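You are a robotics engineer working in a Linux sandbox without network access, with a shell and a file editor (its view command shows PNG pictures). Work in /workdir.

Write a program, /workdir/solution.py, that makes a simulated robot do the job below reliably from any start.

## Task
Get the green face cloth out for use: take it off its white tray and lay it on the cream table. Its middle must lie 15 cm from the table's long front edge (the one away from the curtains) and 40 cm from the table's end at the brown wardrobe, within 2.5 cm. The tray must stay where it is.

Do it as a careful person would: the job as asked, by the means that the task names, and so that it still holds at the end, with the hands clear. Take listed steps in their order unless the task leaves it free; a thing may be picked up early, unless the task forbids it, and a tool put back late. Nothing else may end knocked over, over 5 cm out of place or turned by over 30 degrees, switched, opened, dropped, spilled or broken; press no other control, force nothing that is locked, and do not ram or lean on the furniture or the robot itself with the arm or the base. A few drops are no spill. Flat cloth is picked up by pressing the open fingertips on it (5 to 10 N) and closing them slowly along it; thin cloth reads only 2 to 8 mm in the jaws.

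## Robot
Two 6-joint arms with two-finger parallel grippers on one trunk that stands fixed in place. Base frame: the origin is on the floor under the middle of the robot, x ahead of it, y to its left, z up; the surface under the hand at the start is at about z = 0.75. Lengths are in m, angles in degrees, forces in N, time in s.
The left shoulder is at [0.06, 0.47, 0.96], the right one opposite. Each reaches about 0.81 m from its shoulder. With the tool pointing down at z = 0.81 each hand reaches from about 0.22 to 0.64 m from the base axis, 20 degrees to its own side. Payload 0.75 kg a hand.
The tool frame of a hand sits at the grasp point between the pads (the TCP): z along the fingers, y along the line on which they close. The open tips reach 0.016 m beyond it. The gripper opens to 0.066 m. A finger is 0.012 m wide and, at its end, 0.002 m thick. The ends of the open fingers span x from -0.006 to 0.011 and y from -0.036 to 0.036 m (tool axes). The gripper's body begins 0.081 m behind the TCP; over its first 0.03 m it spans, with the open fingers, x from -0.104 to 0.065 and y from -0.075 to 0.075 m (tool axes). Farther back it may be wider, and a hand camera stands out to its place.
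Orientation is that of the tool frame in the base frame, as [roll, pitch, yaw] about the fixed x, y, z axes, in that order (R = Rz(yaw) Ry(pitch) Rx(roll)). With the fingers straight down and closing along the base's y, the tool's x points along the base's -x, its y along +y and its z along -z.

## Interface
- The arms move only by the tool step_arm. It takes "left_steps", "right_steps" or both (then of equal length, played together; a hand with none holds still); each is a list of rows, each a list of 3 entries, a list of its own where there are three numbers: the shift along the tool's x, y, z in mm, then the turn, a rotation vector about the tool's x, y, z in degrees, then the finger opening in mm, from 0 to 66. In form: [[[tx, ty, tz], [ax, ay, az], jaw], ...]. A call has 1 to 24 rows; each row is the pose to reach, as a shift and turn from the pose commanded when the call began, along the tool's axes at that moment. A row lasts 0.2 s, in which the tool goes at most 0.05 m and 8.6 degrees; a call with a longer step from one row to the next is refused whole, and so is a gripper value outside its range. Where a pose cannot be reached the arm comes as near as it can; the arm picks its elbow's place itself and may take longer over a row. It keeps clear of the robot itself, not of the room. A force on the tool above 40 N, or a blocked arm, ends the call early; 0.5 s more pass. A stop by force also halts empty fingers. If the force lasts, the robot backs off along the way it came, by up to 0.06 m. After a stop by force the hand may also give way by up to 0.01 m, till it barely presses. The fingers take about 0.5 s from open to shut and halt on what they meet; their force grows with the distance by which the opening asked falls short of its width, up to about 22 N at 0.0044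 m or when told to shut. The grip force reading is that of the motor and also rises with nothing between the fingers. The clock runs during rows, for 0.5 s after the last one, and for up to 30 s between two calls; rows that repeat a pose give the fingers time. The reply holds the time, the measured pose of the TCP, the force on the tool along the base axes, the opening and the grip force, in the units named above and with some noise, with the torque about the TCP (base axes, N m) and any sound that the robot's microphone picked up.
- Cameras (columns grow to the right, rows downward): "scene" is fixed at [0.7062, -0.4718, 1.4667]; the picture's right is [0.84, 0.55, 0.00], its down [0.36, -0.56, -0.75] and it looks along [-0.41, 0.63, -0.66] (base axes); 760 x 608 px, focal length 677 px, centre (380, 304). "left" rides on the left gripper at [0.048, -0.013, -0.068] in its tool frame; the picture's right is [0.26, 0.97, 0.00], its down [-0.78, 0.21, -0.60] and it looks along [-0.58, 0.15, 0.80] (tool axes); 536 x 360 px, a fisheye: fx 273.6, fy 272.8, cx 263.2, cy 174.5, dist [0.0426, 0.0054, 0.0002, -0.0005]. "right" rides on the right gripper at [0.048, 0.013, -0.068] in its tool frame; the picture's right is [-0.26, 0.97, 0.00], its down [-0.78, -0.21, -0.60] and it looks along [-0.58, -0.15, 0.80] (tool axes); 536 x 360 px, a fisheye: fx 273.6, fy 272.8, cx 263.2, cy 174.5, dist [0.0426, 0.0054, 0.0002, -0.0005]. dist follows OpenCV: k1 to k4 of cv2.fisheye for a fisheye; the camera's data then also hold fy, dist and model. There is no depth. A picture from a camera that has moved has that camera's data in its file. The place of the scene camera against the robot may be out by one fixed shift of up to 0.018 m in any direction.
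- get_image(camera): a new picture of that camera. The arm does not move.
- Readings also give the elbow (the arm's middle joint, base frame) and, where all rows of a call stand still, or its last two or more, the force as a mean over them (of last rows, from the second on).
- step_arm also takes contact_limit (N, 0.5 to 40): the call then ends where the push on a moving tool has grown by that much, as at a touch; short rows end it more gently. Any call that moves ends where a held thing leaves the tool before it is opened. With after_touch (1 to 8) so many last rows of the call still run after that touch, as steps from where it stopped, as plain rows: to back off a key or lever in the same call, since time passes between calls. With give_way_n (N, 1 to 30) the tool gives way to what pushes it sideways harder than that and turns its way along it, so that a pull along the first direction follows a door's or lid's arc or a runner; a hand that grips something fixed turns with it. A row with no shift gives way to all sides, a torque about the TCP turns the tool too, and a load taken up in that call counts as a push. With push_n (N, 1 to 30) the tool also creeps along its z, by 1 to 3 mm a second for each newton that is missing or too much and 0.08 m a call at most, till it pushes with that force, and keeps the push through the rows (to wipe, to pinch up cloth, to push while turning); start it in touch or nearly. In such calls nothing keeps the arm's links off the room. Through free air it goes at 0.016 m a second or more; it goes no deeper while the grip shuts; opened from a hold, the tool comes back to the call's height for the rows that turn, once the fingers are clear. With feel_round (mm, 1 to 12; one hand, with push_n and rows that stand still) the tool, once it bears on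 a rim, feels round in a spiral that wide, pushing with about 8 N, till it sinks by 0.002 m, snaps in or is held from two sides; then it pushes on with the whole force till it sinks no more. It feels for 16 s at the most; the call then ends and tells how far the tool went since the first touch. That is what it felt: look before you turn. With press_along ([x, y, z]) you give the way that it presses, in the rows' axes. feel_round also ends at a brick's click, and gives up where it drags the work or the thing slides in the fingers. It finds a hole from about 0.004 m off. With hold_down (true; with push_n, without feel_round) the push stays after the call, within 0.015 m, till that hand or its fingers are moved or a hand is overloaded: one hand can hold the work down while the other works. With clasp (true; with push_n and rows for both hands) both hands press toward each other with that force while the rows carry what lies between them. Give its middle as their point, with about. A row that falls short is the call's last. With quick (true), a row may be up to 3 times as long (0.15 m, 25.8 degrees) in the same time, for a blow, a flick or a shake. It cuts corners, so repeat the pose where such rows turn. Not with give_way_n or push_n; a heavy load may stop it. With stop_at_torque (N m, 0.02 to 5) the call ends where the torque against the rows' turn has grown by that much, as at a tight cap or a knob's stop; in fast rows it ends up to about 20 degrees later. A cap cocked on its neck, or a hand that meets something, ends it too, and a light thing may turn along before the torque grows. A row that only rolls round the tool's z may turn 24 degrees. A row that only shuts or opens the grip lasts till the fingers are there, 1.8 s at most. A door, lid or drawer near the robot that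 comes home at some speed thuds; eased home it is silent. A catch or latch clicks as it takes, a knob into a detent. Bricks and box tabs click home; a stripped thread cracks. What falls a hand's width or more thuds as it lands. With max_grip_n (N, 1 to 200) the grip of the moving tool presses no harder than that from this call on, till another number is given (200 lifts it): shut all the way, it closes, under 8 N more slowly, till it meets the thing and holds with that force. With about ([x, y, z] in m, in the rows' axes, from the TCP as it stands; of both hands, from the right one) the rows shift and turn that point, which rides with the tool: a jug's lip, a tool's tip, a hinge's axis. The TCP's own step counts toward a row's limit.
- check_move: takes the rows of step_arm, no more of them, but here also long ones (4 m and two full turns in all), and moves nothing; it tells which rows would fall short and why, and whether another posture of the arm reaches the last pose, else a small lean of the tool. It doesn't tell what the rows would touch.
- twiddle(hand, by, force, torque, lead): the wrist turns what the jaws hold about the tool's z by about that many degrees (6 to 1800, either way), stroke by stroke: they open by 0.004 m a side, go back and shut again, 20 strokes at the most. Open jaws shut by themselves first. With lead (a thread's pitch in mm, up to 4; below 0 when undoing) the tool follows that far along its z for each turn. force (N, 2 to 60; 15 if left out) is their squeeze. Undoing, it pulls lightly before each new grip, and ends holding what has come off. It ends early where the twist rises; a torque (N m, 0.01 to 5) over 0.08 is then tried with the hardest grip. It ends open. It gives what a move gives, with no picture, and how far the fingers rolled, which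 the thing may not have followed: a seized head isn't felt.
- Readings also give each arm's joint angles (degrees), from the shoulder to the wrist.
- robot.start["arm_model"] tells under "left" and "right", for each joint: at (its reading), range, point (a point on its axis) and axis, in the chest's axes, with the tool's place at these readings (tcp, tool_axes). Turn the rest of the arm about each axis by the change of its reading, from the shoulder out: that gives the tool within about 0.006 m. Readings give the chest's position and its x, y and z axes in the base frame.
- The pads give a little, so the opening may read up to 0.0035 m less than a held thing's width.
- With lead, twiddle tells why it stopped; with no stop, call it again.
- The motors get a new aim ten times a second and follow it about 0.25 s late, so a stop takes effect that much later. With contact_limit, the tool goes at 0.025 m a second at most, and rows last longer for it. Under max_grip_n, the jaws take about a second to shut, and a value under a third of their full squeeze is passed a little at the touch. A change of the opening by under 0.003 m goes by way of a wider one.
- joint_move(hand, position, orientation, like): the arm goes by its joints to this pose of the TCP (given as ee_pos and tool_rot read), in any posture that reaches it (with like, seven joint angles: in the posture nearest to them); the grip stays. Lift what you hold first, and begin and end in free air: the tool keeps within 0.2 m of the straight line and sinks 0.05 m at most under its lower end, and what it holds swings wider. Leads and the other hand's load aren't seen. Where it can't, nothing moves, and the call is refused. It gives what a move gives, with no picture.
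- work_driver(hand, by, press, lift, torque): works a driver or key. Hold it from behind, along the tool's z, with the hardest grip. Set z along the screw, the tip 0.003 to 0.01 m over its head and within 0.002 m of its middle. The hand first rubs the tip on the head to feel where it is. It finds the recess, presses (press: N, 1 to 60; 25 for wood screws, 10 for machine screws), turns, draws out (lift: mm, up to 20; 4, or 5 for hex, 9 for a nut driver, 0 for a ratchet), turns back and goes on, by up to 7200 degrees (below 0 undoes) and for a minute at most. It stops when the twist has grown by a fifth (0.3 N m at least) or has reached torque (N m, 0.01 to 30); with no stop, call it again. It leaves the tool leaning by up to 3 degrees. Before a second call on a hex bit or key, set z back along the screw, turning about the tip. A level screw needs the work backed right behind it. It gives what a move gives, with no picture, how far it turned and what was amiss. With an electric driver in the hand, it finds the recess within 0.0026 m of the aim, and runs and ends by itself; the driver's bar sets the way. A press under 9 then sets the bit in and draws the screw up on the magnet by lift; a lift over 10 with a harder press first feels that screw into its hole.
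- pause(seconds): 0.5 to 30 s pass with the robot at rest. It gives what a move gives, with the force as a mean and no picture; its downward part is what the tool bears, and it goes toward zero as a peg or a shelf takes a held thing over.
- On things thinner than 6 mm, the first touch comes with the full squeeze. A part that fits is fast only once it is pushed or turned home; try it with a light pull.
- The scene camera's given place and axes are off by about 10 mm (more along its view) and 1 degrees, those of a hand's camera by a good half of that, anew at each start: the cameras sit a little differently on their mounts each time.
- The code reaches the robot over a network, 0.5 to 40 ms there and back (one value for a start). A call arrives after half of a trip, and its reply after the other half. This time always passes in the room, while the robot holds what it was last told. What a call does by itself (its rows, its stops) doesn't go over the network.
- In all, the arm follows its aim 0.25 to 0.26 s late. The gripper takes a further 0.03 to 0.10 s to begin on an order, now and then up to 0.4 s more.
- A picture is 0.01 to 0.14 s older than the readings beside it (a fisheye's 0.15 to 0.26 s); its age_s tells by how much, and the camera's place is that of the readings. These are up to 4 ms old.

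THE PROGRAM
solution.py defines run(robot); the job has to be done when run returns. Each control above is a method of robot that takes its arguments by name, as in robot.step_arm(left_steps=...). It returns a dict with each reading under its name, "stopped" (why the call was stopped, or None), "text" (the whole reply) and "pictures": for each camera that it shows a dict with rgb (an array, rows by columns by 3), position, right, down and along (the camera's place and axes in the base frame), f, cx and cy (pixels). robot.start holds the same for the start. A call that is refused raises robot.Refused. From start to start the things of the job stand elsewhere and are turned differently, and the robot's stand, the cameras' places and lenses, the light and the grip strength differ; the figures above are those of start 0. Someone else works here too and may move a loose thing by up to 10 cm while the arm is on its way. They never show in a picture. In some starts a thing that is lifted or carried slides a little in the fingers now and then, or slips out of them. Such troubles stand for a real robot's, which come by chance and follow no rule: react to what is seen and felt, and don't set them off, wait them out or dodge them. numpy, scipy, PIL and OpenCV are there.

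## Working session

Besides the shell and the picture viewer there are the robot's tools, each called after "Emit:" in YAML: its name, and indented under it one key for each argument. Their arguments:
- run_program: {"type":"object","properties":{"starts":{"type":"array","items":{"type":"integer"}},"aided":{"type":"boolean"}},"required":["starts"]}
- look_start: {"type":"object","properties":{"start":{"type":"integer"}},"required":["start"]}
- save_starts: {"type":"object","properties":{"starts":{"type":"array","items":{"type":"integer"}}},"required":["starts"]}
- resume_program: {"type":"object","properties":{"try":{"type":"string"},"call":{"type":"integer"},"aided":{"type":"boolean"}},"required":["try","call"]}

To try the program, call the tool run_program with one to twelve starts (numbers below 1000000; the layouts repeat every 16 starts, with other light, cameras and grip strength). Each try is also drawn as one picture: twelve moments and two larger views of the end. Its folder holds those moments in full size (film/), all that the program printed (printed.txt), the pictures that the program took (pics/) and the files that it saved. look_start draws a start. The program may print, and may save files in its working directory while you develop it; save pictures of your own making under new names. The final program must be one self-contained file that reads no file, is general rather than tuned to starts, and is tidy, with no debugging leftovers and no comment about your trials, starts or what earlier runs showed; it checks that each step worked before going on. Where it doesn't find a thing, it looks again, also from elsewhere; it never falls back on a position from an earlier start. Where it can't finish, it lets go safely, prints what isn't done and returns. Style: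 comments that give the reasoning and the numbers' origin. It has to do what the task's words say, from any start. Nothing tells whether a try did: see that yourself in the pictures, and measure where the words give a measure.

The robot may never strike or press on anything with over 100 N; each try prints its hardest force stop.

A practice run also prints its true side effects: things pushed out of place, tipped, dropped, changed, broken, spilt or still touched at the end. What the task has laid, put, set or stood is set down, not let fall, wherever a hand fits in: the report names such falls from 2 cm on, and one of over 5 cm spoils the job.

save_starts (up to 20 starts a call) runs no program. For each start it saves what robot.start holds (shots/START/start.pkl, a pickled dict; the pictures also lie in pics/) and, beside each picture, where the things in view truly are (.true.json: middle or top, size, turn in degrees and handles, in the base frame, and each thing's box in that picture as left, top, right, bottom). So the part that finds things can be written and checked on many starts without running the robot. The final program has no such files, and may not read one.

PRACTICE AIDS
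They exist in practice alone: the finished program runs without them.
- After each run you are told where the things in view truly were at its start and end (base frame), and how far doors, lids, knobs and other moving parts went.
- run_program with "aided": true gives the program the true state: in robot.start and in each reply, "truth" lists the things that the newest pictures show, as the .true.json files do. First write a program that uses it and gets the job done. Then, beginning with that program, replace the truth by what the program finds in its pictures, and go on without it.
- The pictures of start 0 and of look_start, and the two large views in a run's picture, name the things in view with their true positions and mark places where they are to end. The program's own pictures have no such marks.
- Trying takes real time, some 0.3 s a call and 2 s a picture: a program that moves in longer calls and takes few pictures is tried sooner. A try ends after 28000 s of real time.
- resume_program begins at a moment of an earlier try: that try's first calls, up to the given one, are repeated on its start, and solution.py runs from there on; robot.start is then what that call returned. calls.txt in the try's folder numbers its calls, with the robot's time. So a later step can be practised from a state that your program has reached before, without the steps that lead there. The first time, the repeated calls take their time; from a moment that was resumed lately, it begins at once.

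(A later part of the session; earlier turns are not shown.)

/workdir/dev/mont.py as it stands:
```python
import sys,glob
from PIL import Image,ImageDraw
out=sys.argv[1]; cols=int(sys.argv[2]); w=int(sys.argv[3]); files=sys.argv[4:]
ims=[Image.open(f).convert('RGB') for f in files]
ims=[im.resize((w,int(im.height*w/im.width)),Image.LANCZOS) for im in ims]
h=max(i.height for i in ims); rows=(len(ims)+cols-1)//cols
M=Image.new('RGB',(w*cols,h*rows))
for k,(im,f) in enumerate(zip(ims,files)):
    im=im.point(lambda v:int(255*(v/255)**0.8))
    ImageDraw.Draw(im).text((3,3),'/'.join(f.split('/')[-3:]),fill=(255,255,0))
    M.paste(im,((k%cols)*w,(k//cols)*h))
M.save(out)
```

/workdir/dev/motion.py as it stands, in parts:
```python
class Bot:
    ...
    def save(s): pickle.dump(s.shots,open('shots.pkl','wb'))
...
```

```bash
cd /workdir && cat solution.py
```

```text
"""Take the green face cloth off its tray and lay it at its place on the table.

1. A hand camera surveys the table's corner from several sides. That gives the two edges
   from which the place is measured, and the errors of the arm's own readings.
2. The hand pinches the cloth's near end through all its layers, lifts it clear of the
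   tray and lays it out, far end first, so that it lies flat and stays folded.
3. The camera measures where the cloth lies. A small miss is put right by a short drag;
   a cloth that has slipped out is looked for and laid again.

Lengths are in m and angles in degrees, in the base frame; jaw openings are in mm.
A pose is a pair: the TCP's position and the tool's rotation matrix.
"""
from collections import namedtuple
from contextlib import suppress
from itertools import product

import cv2
import numpy as np
from scipy.optimize import least_squares
from scipy.spatial.transform import Rotation

# The task's measures.
FROM_FRONT, FROM_END, TOLERANCE = 0.15, 0.40, 0.025
# A larger miss is corrected; the rest of the tolerance is left for errors of measuring.
GOOD_ENOUGH = 0.01
LONGEST_DRAG = 0.08  # a third of the cloth's length; dragged farther it would swing round
# One lay does the job; the rest are for slips, a cloth that was moved, and corrections.
MOST_SHIFTS, MOST_UNFOLDINGS = 12, 4

TABLE_Z = 0.75      # the surface under the hands, as the robot's description gives it
EDGE_BAND = 0.005   # the brown band along the front edge, outside the cream top
CLOTH_Z = 0.009     # height of the folded cloth's outline: three layers of about 3 mm
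ON_TRAY_Z = 0.018   # the same on the tray, where its side lies on the 17 mm rim
GRID = 0.003        # spacing of the points that stand for the cloth, far under the tolerance
UP, LEVEL = np.array([0.0, 0.0, 1.0]), np.array([1.0, 1.0, 0.0])

OPEN = 66           # the gripper's full opening
# Pinches as (opening, press in N), within the 5 to 10 N that the task names for cloth.
# 56 mm keeps both tips inside the rims of the 13 cm tray. The second is tried when the first
# catches too little. The light one takes only the upper half of a cloth that is doubled over.
FIRM_PINCHES, LIGHT_PINCHES = [(56, 6), (56, 9)], [(46, 5), (56, 5)]
ALL_LAYERS = 0.008  # one thin layer reads up to 8 mm in the jaws, the three together more
INSET = 0.035       # pinch this far from the end: clear of the tray's rim, with cloth to spare
# A wrist that straightens spins the forearm round to its joint's end. The joints are soft
# and misread by up to 6 degrees, so the wrist is kept bent by well over twice that.
LEAST_BEND = 15
# Corners of the gripper's body in tool axes, from the robot's description.
BODY = np.array(list(product((-0.104, 0.065), (-0.075, 0.075), (-0.111, -0.081))))

# Poses as (x, y, z, heading, lean). Parked hands are high and out of each other's way.
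PARK = {"left": (0.24, 0.20, 1.08, -60, 0), "right": (0.26, -0.42, 1.10, 70, 0)}
# First looks for the corner: a little nearer the trunk than the hands begin, where the air is
# free, with the camera nearly straight down.
FIRST_LOOKS = [(0.27, 0.15, 1.02, 0, -22), (0.26, 0.18, 1.08, -45, -18),
               (0.28, 0.05, 1.04, 45, -10), (0.24, 0.24, 1.08, 0, -20)]
# Survey poses as (from the front edge, from the end, height, heading, lean). Low views fix
# where the edges are; high ones and different headings tell the joints' errors apart.
SURVEY = {"left": [(0.11, 0.20, 0.27, 60, -5), (0.11, 0.19, 0.13, 70, -5),
                   (0.09, 0.12, 0.13, 0, -25), (0.08, 0.09, 0.11, -45, -25),
                   (0.11, 0.15, 0.29, -50, -10), (0.09, 0.13, 0.29, -80, -10)],
          "right": [(0.14, 0.52, 0.33, 110, -10), (0.11, 0.42, 0.31, 100, -5),
                    (0.12, 0.42, 0.16, 100, -5), (0.14, 0.47, 0.31, 60, -10)]}


class Stopped(Exception):
    """The robot ended a move early: by force, blocked, or because the cloth left the jaws."""


class GiveUp(Exception):
    """The job cannot be finished."""


# ------------------------------------------------------------------------------ geometry

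def unit(vector):
    return np.asarray(vector, float) / np.linalg.norm(vector)


def turned(rotation_vector):
    return Rotation.from_rotvec(rotation_vector).as_matrix()


def toward(heading):
    return np.array([np.cos(np.radians(heading)), np.sin(np.radians(heading)), 0.0])


def heading_of(vector):
    return np.degrees(np.arctan2(vector[1], vector[0]))


def tool(heading, lean):
    """Fingers down, tips swung ahead along the heading by lean, closing level across it."""
    swing = Rotation.from_euler("yz", [-lean, heading], degrees=True).as_matrix()
    return swing @ np.diag([-1.0, 1.0, -1.0])


def between(start, end, step, turn=6.0):
    """Evenly spaced poses after start, up to end; a row may be 0.05 m and 8.6 degrees."""
    shift = end[0] - start[0]
    swing = Rotation.from_matrix(start[1].T @ end[1]).as_rotvec()
    count = int(np.ceil(max(np.linalg.norm(shift) / step,
                            np.degrees(np.linalg.norm(swing)) / turn, 1)))
    return [(start[0] + shift * k / count, start[1] @ turned(swing * k / count))
            for k in range(1, count + 1)]


class Table:
    """The table's frame: from its corner at the wardrobe, inward and along the front edge."""

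    def __init__(self, x, y, yaw, z):
        self.yaw, self.z = np.degrees(yaw), z
        self.inward, self.along = toward(self.yaw), toward(self.yaw - 90)
        self.corner = np.array([x, y, z]) - EDGE_BAND * self.inward

    def point(self, from_front, from_end, height=0.0):
        return self.corner + from_front * self.inward + from_end * self.along + height * UP

    def measure(self, points):
        return (points - self.corner) @ self.inward, (points - self.corner) @ self.along


# ------------------------------------------------------------------------------ the arms

class Arm:
    """One arm. Its poses are true ones: the readings, less the joint errors surveyed."""

    def __init__(self, robot, hand):
        self.robot, self.hand, self.reading = robot, hand, robot.start
        self.model = robot.start["arm_model"][hand]
        joints = np.array(self.model["point"])
        shoulder, elbow, wrist = joints[1], joints[3], joints[5]
        self.shoulder = shoulder + robot.start["chest position"]
        self.span = np.linalg.norm(elbow - shoulder) + np.linalg.norm(wrist - elbow)
        self.hand_length = np.linalg.norm(self.model["tcp"] - wrist)
        self.joint_errors = np.zeros(6)
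        self.jaw = OPEN

    def read(self, name):
        return np.array(self.reading[f"{self.hand}_{name}"])

    def jacobian(self):
        """The tool's turn (rows 0 to 2) and shift (3 to 5) per radian of each joint."""
        model, turn, shift, axes, points = self.model, np.eye(3), np.zeros(3), [], []
        for at, point, axis, angle in zip(model["at"], model["point"], model["axis"],
                                          self.read("joint angles")):
            if any(axis):  # the model lists seven joints, of which this arm lacks one
                axes.append(turn @ unit(axis))
                points.append(turn @ point + shift)
                step = turned(axes[-1] * np.radians(angle - at))
                turn, shift = step @ turn, step @ (shift - points[-1]) + points[-1]
        tcp = turn @ model["tcp"] + shift
        return np.hstack([axes, np.cross(axes, tcp - np.array(points))]).T

    def read_pose(self):
        angles = self.read("tool_rot")
        return self.read("ee_pos"), Rotation.from_euler("xyz", angles, degrees=True).as_matrix()

    def pose(self):
        error = self.jacobian() @ self.joint_errors
        position, rotation = self.read_pose()
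        return position + error[3:], turned(error[:3]) @ rotation

    def heading(self):
        return heading_of(np.cross(self.pose()[1][:, 1], UP))

    def wrist(self, pose):
        return pose[0] - self.hand_length * pose[1][:, 2]

    def bend(self, pose):
        """How far the hand is bent down from the forearm, which is as long as the upper arm."""
        line, fingers = self.wrist(pose) - self.shoulder, pose[1][:, 2]
        distance = np.linalg.norm(line)
        forearm = np.arcsin(line[2] / distance) - np.arccos(min(distance / self.span, 1))
        return np.degrees(forearm - np.arctan2(fingers[2], fingers @ unit(line * LEVEL)))

    def bent(self, pose):
        """The pose, with the fingers tipped down as far as the least bend demands."""
        dip = turned(np.radians(0.5) * unit(np.cross(UP, pose[0] - self.shoulder)))
        for _ in range(180):
            if self.bend(pose) >= LEAST_BEND:
                break
            pose = pose[0], dip @ pose[1]
        return pose

    def reaches(self, pose):
        # Nearer than 0.2 m to the shoulder the arm would fold on itself; in the last 2 cm
        # of its span the elbow hardly moves the hand.
        return (0.2 < np.linalg.norm(self.wrist(pose) - self.shoulder) < self.span - 0.02
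                and self.bend(pose) >= LEAST_BEND)

    def holds(self):
        # Even thin cloth reads 2 mm. Empty jaws are shut, or were halted and do not squeeze.
        return self.read("finger_gap") > 0.0015 and self.read("grip_force") > 5

    def play(self, rows, **options):
        self.reading = self.robot.step_arm(**{f"{self.hand}_steps": rows}, **options)
        self.jaw = rows[-1][2]
        if self.reading["stopped"]:
            raise Stopped(self.reading["stopped"])

    def move(self, *poses, step=0.035, jaw=None):
        """Go in straight lines through the poses.

        The way is reckoned from where the tool is, so each move takes up what the soft
        joints left undone of the one before.
        """
        jaw = self.jaw if jaw is None else jaw
        error = self.jacobian() @ self.joint_errors
        way = [self.read_pose()]
        for position, rotation in poses:
            as_read = position - error[3:], turned(-error[:3]) @ rotation
            for via in between(way[-1], as_read, step):  # bending may lengthen a row: split it
                way += between(way[-1], self.bent(via), 0.045, 8)
        for first in range(0, len(way) - 1, 24):  # a call takes 24 rows
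            origin, axes = way[first]
            self.play([[(1000 * axes.T @ (position - origin)).tolist(),
                        Rotation.from_matrix(axes.T @ rotation).as_rotvec(degrees=True).tolist(),
                        jaw] for position, rotation in way[first + 1:first + 25]])

    def work_jaws(self, openings, press=None):
        """Stand still through these openings; with press, push straight down meanwhile."""
        options = {}
        if press:  # along the leaning fingers the push would shove the tray sideways
            options = {"push_n": press, "press_along": (-self.pose()[1].T @ UP).tolist()}
        self.play([[[0, 0, 0], [0, 0, 0], float(jaw)] for jaw in openings], **options)


# ------------------------------------------------------------------------------ pictures

def disc(radius):
    return cv2.getStructuringElement(cv2.MORPH_ELLIPSE, (2 * radius + 1,) * 2)


def grown(mask, radius):
    return cv2.dilate(mask.astype(np.uint8), disc(radius)) > 0


def cleaned(mask, radius):
    return cv2.morphologyEx(mask.astype(np.uint8), cv2.MORPH_OPEN, disc(radius))


class View:
    """A picture with its camera; position and axes are refined by the survey."""

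    def __init__(self, picture):
        self.rgb = np.asarray(picture["rgb"], np.float32)
        axes = np.array([picture["right"], picture["down"], picture["along"]]).T
        self.given = np.array(picture["position"]), Rotation.from_matrix(axes).as_matrix()
        self.position, self.axes = self.given
        self.focal = np.array([picture["f"], picture.get("fy", picture["f"])])
        self.centre = np.array([picture["cx"], picture["cy"]])
        # The lens as a table: angle off the axis against distance from the picture's centre.
        self.angles = np.linspace(0, 1.5, 600)
        if picture.get("model") == "fisheye":
            self.radii = self.angles * np.polyval([*picture["dist"][::-1], 1], self.angles ** 2)
        else:
            self.radii = np.tan(self.angles)
        # Logarithms turn exposure and colour cast into offsets; the 8 quiets dark pixels.
        self.log = np.log(cv2.GaussianBlur(self.rgb, (0, 0), 1.0) + 8)

    def rays(self, pixels):
        """Unit rays through the pixels, in the camera's axes."""
        plane = (pixels - self.centre) / self.focal
        radius = np.linalg.norm(plane, axis=1) + 1e-9
        angle = np.interp(radius, self.radii, self.angles)
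        return np.column_stack([plane * (np.sin(angle) / radius)[:, None], np.cos(angle)])

    def on_level(self, pixels, z):
        """Where the rays meet the level z; those that hardly descend end far away."""
        rays = self.rays(pixels) @ self.axes.T
        return self.position + rays * ((z - self.position[2]) / np.minimum(rays[:, 2:], -0.01))

    def sample(self, mask, points, outside=False):
        """The mask's values at the points' places in the picture."""
        local = (points - self.position) @ self.axes
        off_axis = np.linalg.norm(local[:, :2], axis=1) + 1e-9
        radius = np.interp(np.arctan2(off_axis, local[:, 2]), self.angles, self.radii)
        pixels = local[:, :2] * (radius / off_axis)[:, None] * self.focal + self.centre
        column, row = np.rint(pixels).astype(int).T
        inside = (column >= 0) & (column < mask.shape[1]) & (row >= 0) & (row < mask.shape[0])
        return np.where(inside, mask[row * inside, column * inside], outside)

    def cover(self, mask, z):
        """The points of a grid on the level z that the mask covers."""
        middle = np.median(self.on_level(np.argwhere(mask)[:, ::-1], z), axis=0)
        steps = np.arange(-0.3, 0.3, GRID)  # wider than the cloth even when unfolded
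        grid = middle + np.array(list(product(steps, steps, [0.0])))
        return grid[self.sample(mask, grid)]

    def shows_whole(self, mask, fingers):
        """Whether the patch lies in the picture and no more than grazes the fingers."""
        rim = grown(mask, 2) & ~mask
        cut_off = mask[[0, -1]].any() or mask[:, [0, -1]].any()
        return not cut_off and (rim & fingers).sum() < 0.04 * rim.sum()

    def green(self):
        """The largest patch of the cloth's strong green, or None.

        The cloth has over three times as much green as red, the cream top about as much;
        the line is drawn between them, above the pale mirror images in table and kettle.
        """
        red, green, blue = np.moveaxis(self.log, 2, 0)
        mask = cleaned((green - red > 0.6) & (green - blue > 0.1), 2)
        count, labels, stats, _ = cv2.connectedComponentsWithStats(mask)
        if count < 2 or stats[1:, cv2.CC_STAT_AREA].max() < 150:
            return None
        return labels == 1 + stats[1:, cv2.CC_STAT_AREA].argmax()


class HandView(View):
    """A hand camera's picture, with the arm's state and the table's edges in it."""
< truncated lines 312-633 >
...tion, heading + self.table.yaw, lean)
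            if self.survey.solve() >= 4:
                self.survey.find_wardrobe()
                return
        raise GiveUp("the table's edges could not be measured")

    def cloth_in(self, view):
        mask = view.green()
        if mask is None:
            return None
        place = np.median(view.on_level(np.argwhere(mask)[:, ::-1], self.table.z), axis=0)
        on_tray = not self.flat or np.linalg.norm(place - self.flat.middle) < self.flat.length / 2
        points = view.cover(mask, self.table.z + (ON_TRAY_Z if on_tray else CLOTH_Z))
        # Neither a speck under 20 cm2 nor a patch far beyond the arms is the cloth.
        if len(points) * GRID ** 2 < 0.002 or np.linalg.norm(place) > 1.5:
            return None
        fingers = self.survey.fingers(view.hand, 3) if isinstance(view, HandView) else False
        return Cloth(points, on_tray, view.shows_whole(mask, fingers))

    def look_at(self, spot, aside=0):
        """Look down on the spot from where a whole cloth shows between the fingers.

        The camera looks 36 degrees ahead of the fingers; the spot is put near that line.
        """
        arms = sorted(self.arms.values(), key=lambda arm: arm is not self.active)
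        for arm, back, turn in product(arms, (0.25, 0.32), (0, -15, 15, -30, 30, -45, 45)):
            heading = heading_of(spot - arm.shoulder) + aside + turn
            position = spot - back * toward(heading) + 0.26 * UP
            lean = np.degrees(np.arctan2(back - 0.25, 0.45))
            if self.fits(arm, (position, tool(heading, lean)), 0.03):
                self.use(arm)
                self.rise(arm)
                view = self.look_from(arm, position, heading, lean)
                self.survey.solve()
                return self.cloth_in(view)
        return None

    def places_to_look(self, guess):
        """Where the cloth is thought to be, where the scene camera has it, then all over."""
        if guess is not None:
            yield guess
        seen = self.cloth_in(View(self.robot.get_image(camera="scene")["pictures"]["scene"]))
        if seen:
            yield seen.middle
        for from_end, from_front in product((0.15, 0.40, 0.65), (0.45, 0.2)):
            yield self.table.point(from_front, from_end)

    def find_cloth(self, guess):
        for spot in self.places_to_look(guess):
            cloth = self.look_at(spot)
            for aside in (0, -25, 25):  # partly hidden: look at it squarely, then from the sides
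                if cloth and not cloth.whole:
                    cloth = self.look_at(cloth.middle, aside) or cloth
            if cloth:
                return cloth
        raise GiveUp("the cloth was not found")

    # ---- pinching

    def pose_over(self, pinch, height, back=0.0, lean=None):
        position = pinch.point - back * toward(pinch.heading)
        position[2] = self.table.z + height
        return position, tool(pinch.heading, pinch.lean if lean is None else lean)

    def watching_pose(self, pinch, cloth):
        """On the way in, where the camera still has the cloth's near end in its picture."""
        nearest = ((pinch.point - cloth.points) @ toward(pinch.heading)).max()
        return self.pose_over(pinch, 0.14, nearest + 0.05, 25)

    def spread(self, cloth):
        return cloth.area > 0.75 * self.flat.area  # doubled over it covers little more than half

    def ends(self, cloth):
        """Directions from an end of the cloth inward, each with the cost of choosing it."""
        if self.spread(cloth) or self.held_along is None:
            return [(cloth.axis, 0), (-cloth.axis, 0)]
        # Fallen from the hand, it doubles over with its free ends toward the hand.
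        return [(side, 12 * (1 - side @ self.held_along)) for side in cloth.sides()]

    def plan_pinch(self, cloth, inset):
        """The feasible pinch, inset from an end, that is nearest to the ideal one.

        Ideally the jaws close across the cloth's middle line and the fingers lean by 33
        degrees toward its far end, which draws the wrist back within reach and away from
        the wardrobe. Beyond 47 degrees the gripper's body would come down to the table.
        """
        options = []
        for arm, (axis, cost), lean, turn, aside, spare in product(
                self.arms.values(), self.ends(cloth), (33, 20, 40, 47, 5),
                (0, -12, 12, -25, 25, -45, 45), (0.0, -0.015, 0.015, -0.03, 0.03), (0.02, 0.008)):
            # One step from the ideal costs about 1; changing arms means parking and surveying.
            cost += (abs(lean - 33) / 10 + abs(turn) / 12 + abs(aside) / 0.012 + 3 * (spare < 0.02)
                     + 2 * (arm is not self.active) + 2 * (arm.hand not in self.surveyed)
                     + 3 * (1 - axis @ unit(cloth.middle - arm.shoulder)))
            options.append((cost, arm, axis, lean, turn, aside, spare))
        for _, arm, axis, lean, turn, aside, spare in sorted(options, key=lambda o: o[0]):
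            point = cloth.section(axis, inset) + aside * np.cross(UP, axis)
            if cloth.on_tray:
                # The cloth's side toward the wardrobe hides the tray's rim. A fingertip
                # there would push the tray, so keep a little toward the open table.
                point = point + 0.01 * self.table.along
            pinch = Pinch(arm, point, heading_of(axis) + turn, lean)
            # Turned by over 120 degrees from the arm, the wrist's roll would near its end.
            if (toward(pinch.heading) @ unit(point - arm.shoulder) > -0.5
                    and self.fits(arm, self.pose_over(pinch, 0.025), spare)
                    and self.fits(arm, self.watching_pose(pinch, cloth), spare)):
                return pinch
        raise GiveUp("the cloth lies where no hand can pinch it")

    def still_there(self, cloth, view):
        """Whether green shows where the cloth was measured, as far as the view has it.

        A fifth may be amiss, since so near a view shifts the outline by some millimetres.
        """
        mask = view.green()
        if mask is None:
            return False
        visible = ~view.sample(self.survey.fingers(view.hand, 6), cloth.points, outside=True)
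        return visible.any() and view.sample(mask, cloth.points[visible]).mean() > 0.8

    def close_view(self, arm):
        view = self.picture(arm)
        view.position, view.axes = self.survey.camera(view, self.survey.fitted, np.zeros(6))
        return view

    def take_hold(self, cloth, inset, pinches):
        """Pinch the cloth; returns the pinch (None if it failed) and the cloth as last seen."""
        pinch = self.plan_pinch(cloth, inset)
        arm = pinch.arm
        self.use(arm)
        self.rise(arm)
        self.travel(arm, self.watching_pose(pinch, cloth))
        # Someone may have moved the cloth meanwhile. Within 3 cm the aim follows the newest
        # picture; beyond that the whole approach has to be planned anew.
        seen = self.cloth_in(self.close_view(arm))
        if seen is None or np.linalg.norm(seen.middle - cloth.middle) > 0.03:
            return None, seen or cloth
        if seen.whole and (newer := self.plan_pinch(seen, inset)).arm is arm:
            cloth, pinch = seen, newer
        arm.move(self.pose_over(pinch, 0.085, 0.015))
        if not self.still_there(cloth, self.close_view(arm)):
            return None, cloth
        opening, press = pinches[self.harder]
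        # The tips reach 16 mm beyond the TCP: stop over the cloth and feel the rest.
        arm.move(self.pose_over(pinch, 0.055, 0.004), step=0.01, jaw=opening)
        arm.work_jaws([opening] * 14, press)
        pinch = pinch._replace(point=arm.pose()[0])
        arm.work_jaws([*range(opening - 5, 0, -5), 0, 0, 0], press)  # slowly: 5 mm a row
        if arm.read("finger_gap") < ALL_LAYERS and not self.harder:
            self.harder = True  # a top layer lifted alone would undo the cloth's folds
            return None, cloth
        return (pinch if arm.holds() else None), cloth

    def let_go(self, arm):
        """Lower what the hand holds to the table, open slowly and draw the hand away."""
        position = arm.pose()[0]
        if arm.holds() and position[2] > self.table.z + 0.05:
            # Drawing back on the way down lays the cloth out rather than in a heap.
            back = min(0.5 * (position[2] - self.table.z), self.table.measure(position)[0] - 0.05)
            here = Pinch(arm, position, arm.heading(), 33)
            with suppress(Stopped):  # it slipped out, or rests on something: open all the same
                arm.move(self.pose_over(here, 0.04, back), step=0.015)
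        if arm.jaw < OPEN:
            arm.work_jaws([25, 40, 56])  # by steps, so that the ridge unrolls and does not spring
            self.rise(arm)
            arm.work_jaws([OPEN])

    def move_holding(self, arm, *poses, step):
        arm.move(*poses, step=step)
        if not arm.holds():
            raise Stopped("the jaws are empty")
        if "out of reach" in arm.reading["text"]:
            raise Stopped("the arm fell short")

    # ---- moving the cloth

    def within_reach(self, pinch, height, ahead, lean):
        """The pose that far ahead of the pinch's point, or the farthest short of it that fits."""
        for short in np.arange(0, 0.25, 0.005):
            pose = pinch.arm.bent(self.pose_over(pinch, height, short - ahead, lean))
            if self.fits(pinch.arm, pose, 0.005):
                return pose
        raise GiveUp("the arm cannot carry the cloth to its place")

    def lay(self, pinch, cloth, length):
        """Lift the cloth by its end until it hangs free, and lay it out at the goal."""
        arm, tail = pinch.arm, length - INSET
        # The cloth's middle as seen from the pinch, ahead and to the left.
        aside = (cloth.middle - pinch.point) @ toward(pinch.heading + 90)
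        ahead = length / 2 - INSET
        # Laid at 24 degrees to the front edge, the cloth points away from the arm's
        # shoulder, which saves reach, and keeps 4 cm from that edge.
        heading = self.table.yaw + (-66 if arm.hand == "left" else 66)
        end = Pinch(arm, self.goal - ahead * toward(heading) - aside * toward(heading + 90),
                    heading, 33)
        hanging = tail + 0.015  # the far end then clears the tray's rim
        self.move_holding(arm, self.pose_over(pinch, 0.11), step=0.015)
        self.move_holding(arm, self.within_reach(pinch, hanging, 0.0, 45), step=0.02)
        # Leaning far, the fingers reach out enough to set the far end down first. The stiff
        # cloth stands out ahead of them and touches at about 0.8 of its hanging length. From
        # there the hand goes back about as much as it sinks, which lays the cloth out straight.
        self.move_holding(arm, self.within_reach(end, hanging - 0.02, 0.72 * tail, 63), step=0.03)
        self.move_holding(arm, self.within_reach(end, 0.78 * tail, 0.72 * tail, 63),
                          self.within_reach(end, 0.56 * tail, 0.56 * tail, 55),
                          self.within_reach(end, 0.37 * tail, 0.30 * tail, 45), step=0.015)
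        self.move_holding(arm, self.within_reach(end, 0.03, 0.0, 33), step=0.015)

    def drag(self, pinch, cloth):
        """Slide the cloth to the goal by its middle, raised just enough to free the tips."""
        arm = pinch.arm
        end = pinch._replace(point=pinch.point + self.goal - cloth.middle)
        height = arm.pose()[0][2] - self.table.z
        # The press leaves the soft arm's aim some 3 cm too low; the first move takes that up.
        self.move_holding(arm, self.pose_over(pinch, height + 0.03), step=0.01)
        self.move_holding(arm, self.pose_over(pinch, height + 0.015), step=0.01)
        self.move_holding(arm, self.within_reach(end, height + 0.015, 0.0, end.lean), step=0.006)
        self.move_holding(arm, self.within_reach(end, height + 0.006, 0.0, end.lean), step=0.006)

    def shift(self, cloth, unfold):
        """Bring the cloth to the goal; returns where to look for it, and whether it was held.

        Hanging from an end, a doubled cloth falls open. Without unfold it goes as it is.
        """
        nudge = self.spread(cloth) and self.miss(cloth) < LONGEST_DRAG
        pinch = None
        try:
            pinch, cloth = self.take_hold(cloth, cloth.length / 2 if nudge else INSET,
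                                          LIGHT_PINCHES if unfold else FIRM_PINCHES)
            if pinch and nudge:
                self.drag(pinch, cloth)
            elif pinch:
                whole = unfold or self.spread(cloth)
                self.lay(pinch, cloth, self.flat.length if whole
                         else np.ptp(cloth.points @ toward(pinch.heading)))
            guess = self.goal if pinch else cloth.middle
        except Stopped as reason:
            print(f"A move ended early: {reason}.")
            guess = self.active.pose()[0] * LEVEL + self.table.z * UP
        if pinch:
            self.held_along = toward(self.active.heading())
        self.let_go(self.active)
        return guess, pinch is not None

    def miss(self, cloth):
        return np.linalg.norm((cloth.middle - self.goal) * LEVEL)

    def do(self):
        """Survey, then shift and measure until the cloth lies right; returns it as last seen."""
        self.use(self.arms["left"])
        seen = [cloth for cloth in map(self.cloth_in, self.survey.views) if cloth]
        cloth = self.find_cloth(max(seen, key=lambda c: c.area).middle if seen else None)
        self.flat, unfoldings = cloth, 0
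        for _ in range(MOST_SHIFTS):
            unfold = not self.spread(cloth) and unfoldings < MOST_UNFOLDINGS
            if self.miss(cloth) < GOOD_ENOUGH and not unfold:
                break
            guess, held = self.shift(cloth, unfold)
            unfoldings += unfold and held
            cloth = self.find_cloth(guess)
            from_front, from_end = self.table.measure(cloth.middle)
            print(f"The cloth's middle is {100 * from_front:.1f} cm from the front edge and "
                  f"{100 * from_end:.1f} cm from the end; it covers {1e4 * cloth.area:.0f} cm2.")
        if self.miss(cloth) > TOLERANCE:
            raise GiveUp(f"the cloth lies {100 * self.miss(cloth):.1f} cm from its place")
        if not self.spread(cloth):
            raise GiveUp("the cloth lies at its place, but could not be spread flat")
        return cloth


def run(robot):
    job = Job(robot)
    try:
        miss = job.miss(job.do())
        print(f"Done: the cloth lies {100 * miss:.1f} cm from its place, the hands are clear.")
    except (GiveUp, Stopped, robot.Refused) as reason:
        print(f"Not done: {reason}.")
        try:
            job.let_go(job.active)
            job.rise(job.active)
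        except (Stopped, robot.Refused) as reason:
            print(f"The hand could not be drawn clear: {reason}.")
```

```bash
cd /workdir && for d in runs/018_start*; do md5sum $d/solution.py; done | cut -c1-8 | sort | uniq -c; F=""; for s in 4101 52313 77082 130011 260000; do F="$F $(ls runs/018_start$s/film/00_*.png) $(ls runs/018_start$s/film/11_*.png)"; done; python3 dev/mont.py pics/final_a.png 4 480 $F; F=""; for s in 333337 415970 500003 612468 700006; do F="$F $(ls runs/018_start$s/film/00_*.png) $(ls runs/018_start$s/film/11_*.png)"; done; python3 dev/mont.py pics/final_b.png 4 480 $F; python3 -c "
from PIL import Image
print(Image.open('runs/018_start4101/film/00_0s.png').size)"
```

```text
     10 e0010ce2
(640, 400)
```

View /workdir/pics/final_a.png

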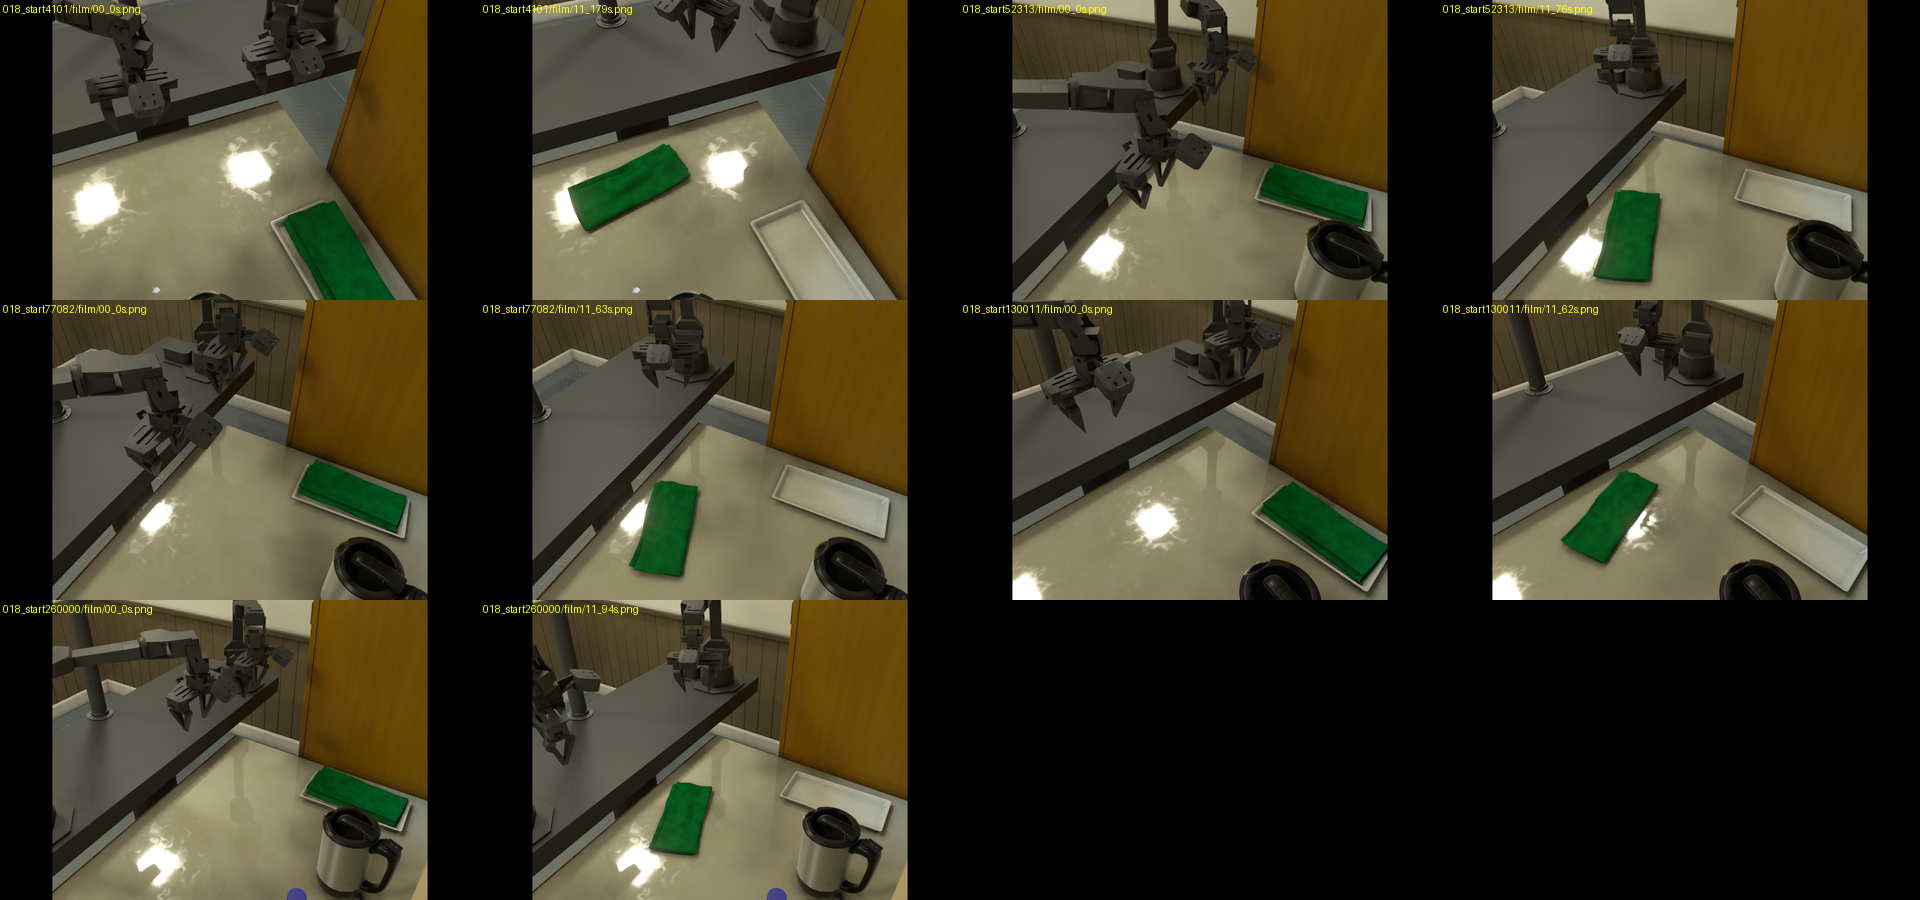

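View /workdir/pics/final_b.png

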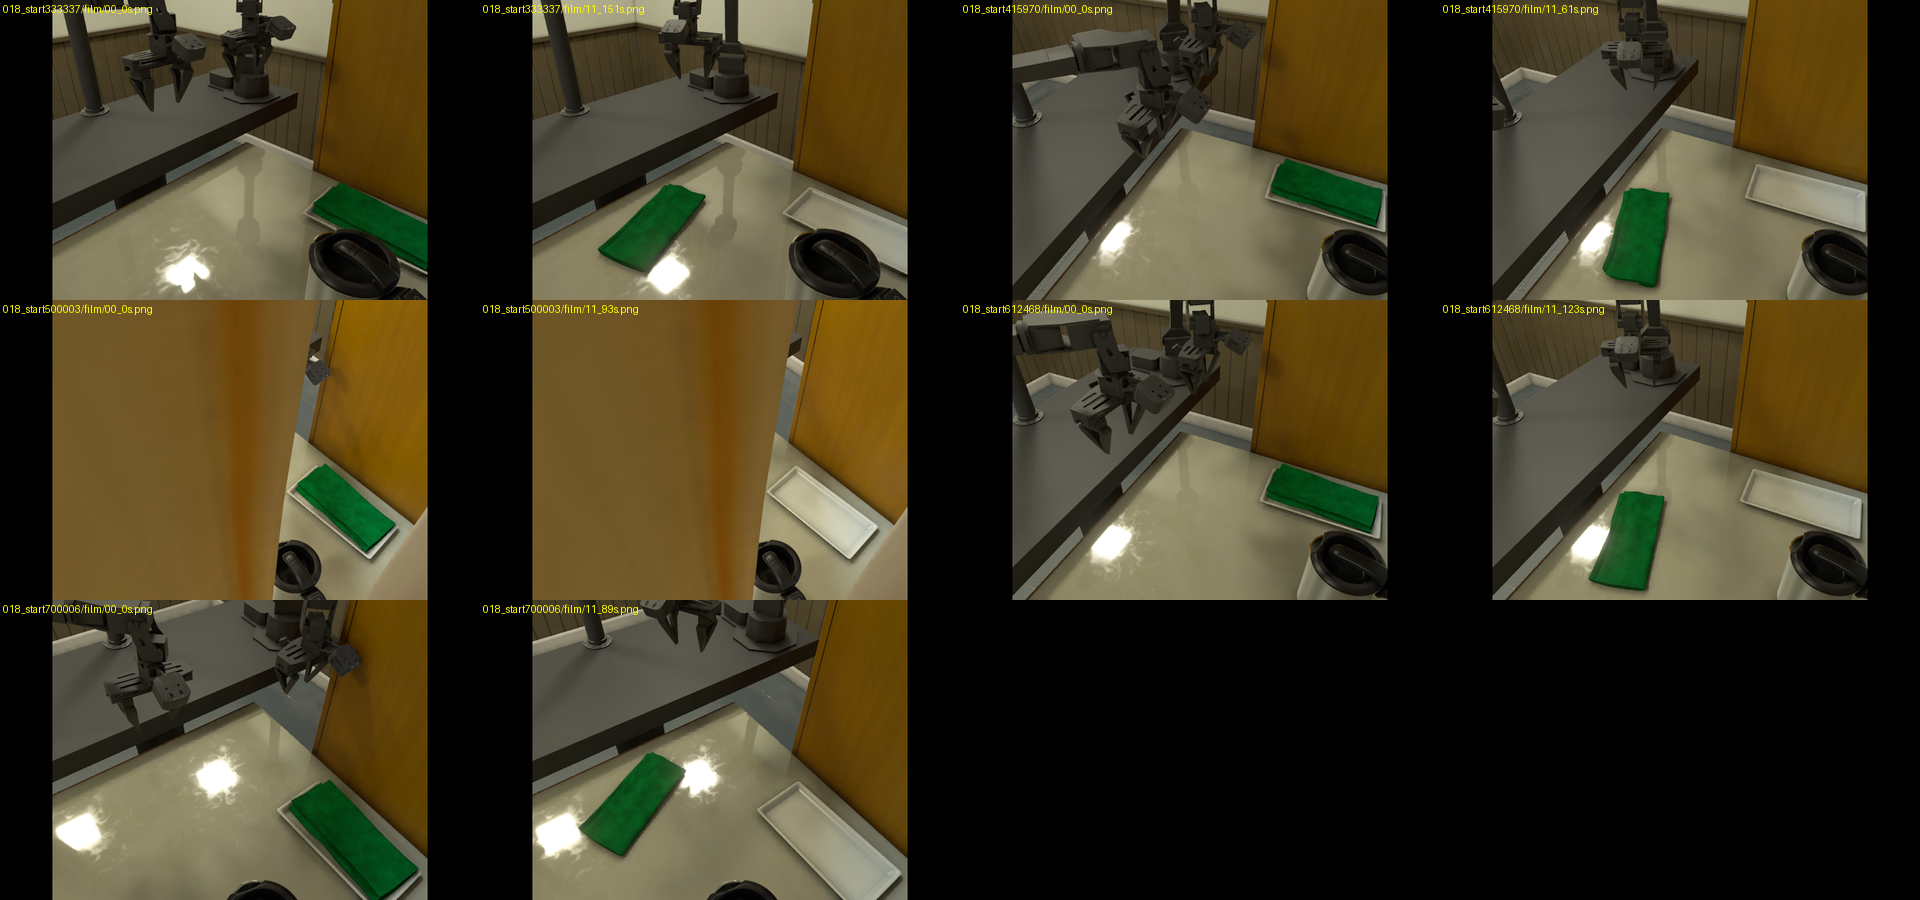

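```bash
cd /workdir && ls runs/018_start500003/pics | tail -4; python3 - <<'E'
import glob, numpy as np, cv2
from PIL import Image, ImageDraw
tiles=[]
for s in [4101,52313,77082,130011,260000,333337,415970,500003,612468,700006]:
    a=np.array(Image.open(glob.glob(f'runs/018_start{s}/film/00_*.png')[0]).convert('RGB')).astype(np.float32)
    b=np.array(Image.open(glob.glob(f'runs/018_start{s}/film/11_*.png')[0]).convert('RGB')).astype(np.float32)
    g=(a[...,1]>1.8*a[...,0]+5)&(a[...,1]>a[...,2])
    ys,xs=np.nonzero(g); cx,cy=int(np.median(xs)),int(np.median(ys))
    def edge(i):
        l=np.log(cv2.GaussianBlur(i[...,2],(0,0),0.8)+8)
        return np.clip(np.hypot(cv2.Sobel(l,cv2.CV_32F,1,0),cv2.Sobel(l,cv2.CV_32F,0,1))*350,0,255)
    o=np.dstack([edge(a),edge(b),edge(b)]).astype(np.uint8)
    im=Image.fromarray(o).crop((cx-110,cy-95,cx+110,cy+95)).resize((396,342),Image.LANCZOS)
    ImageDraw.Draw(im).text((3,3),str(s),fill=(255,255,0)); tiles.append(im)
M=Image.new('RGB',(396*5,342*2))
for k,t in enumerate(tiles): M.paste(t,((k%5)*396,(k//5)*342))
M.save('pics/final_tray.png')
last=sorted(glob.glob('runs/018_start500003/pics/*left*.png'))[-1]
print(last); Image.open(last).convert('RGB').save('pics/final_500003_hand.png')
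E
grep -il "stopp\|left the tool" runs/018_start*/calls.txt
```

```text
062_left.json
062_left.png
080_left.json
080_left.png
runs/018_start500003/pics/080_left.png
```

View /workdir/pics/final_tray.png

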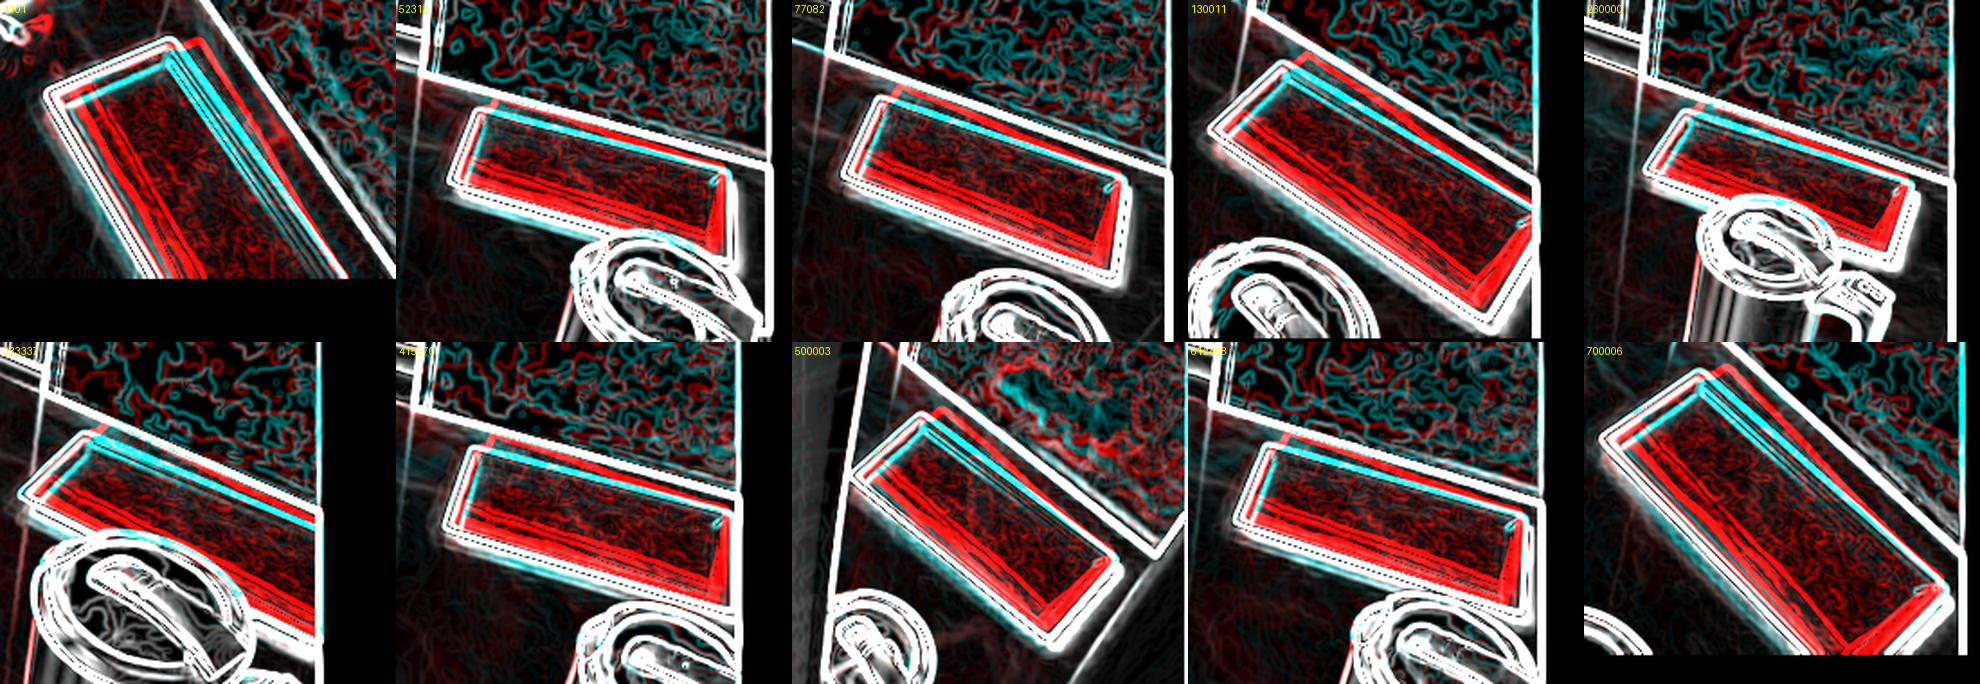

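View /workdir/pics/final_500003_hand.png

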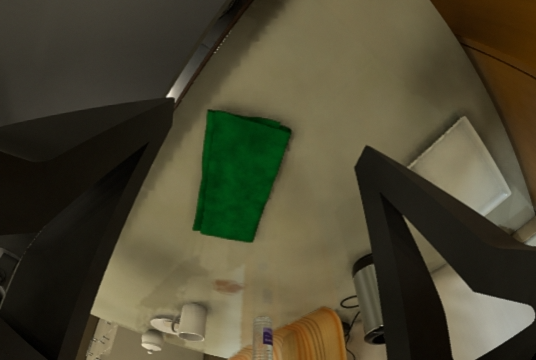

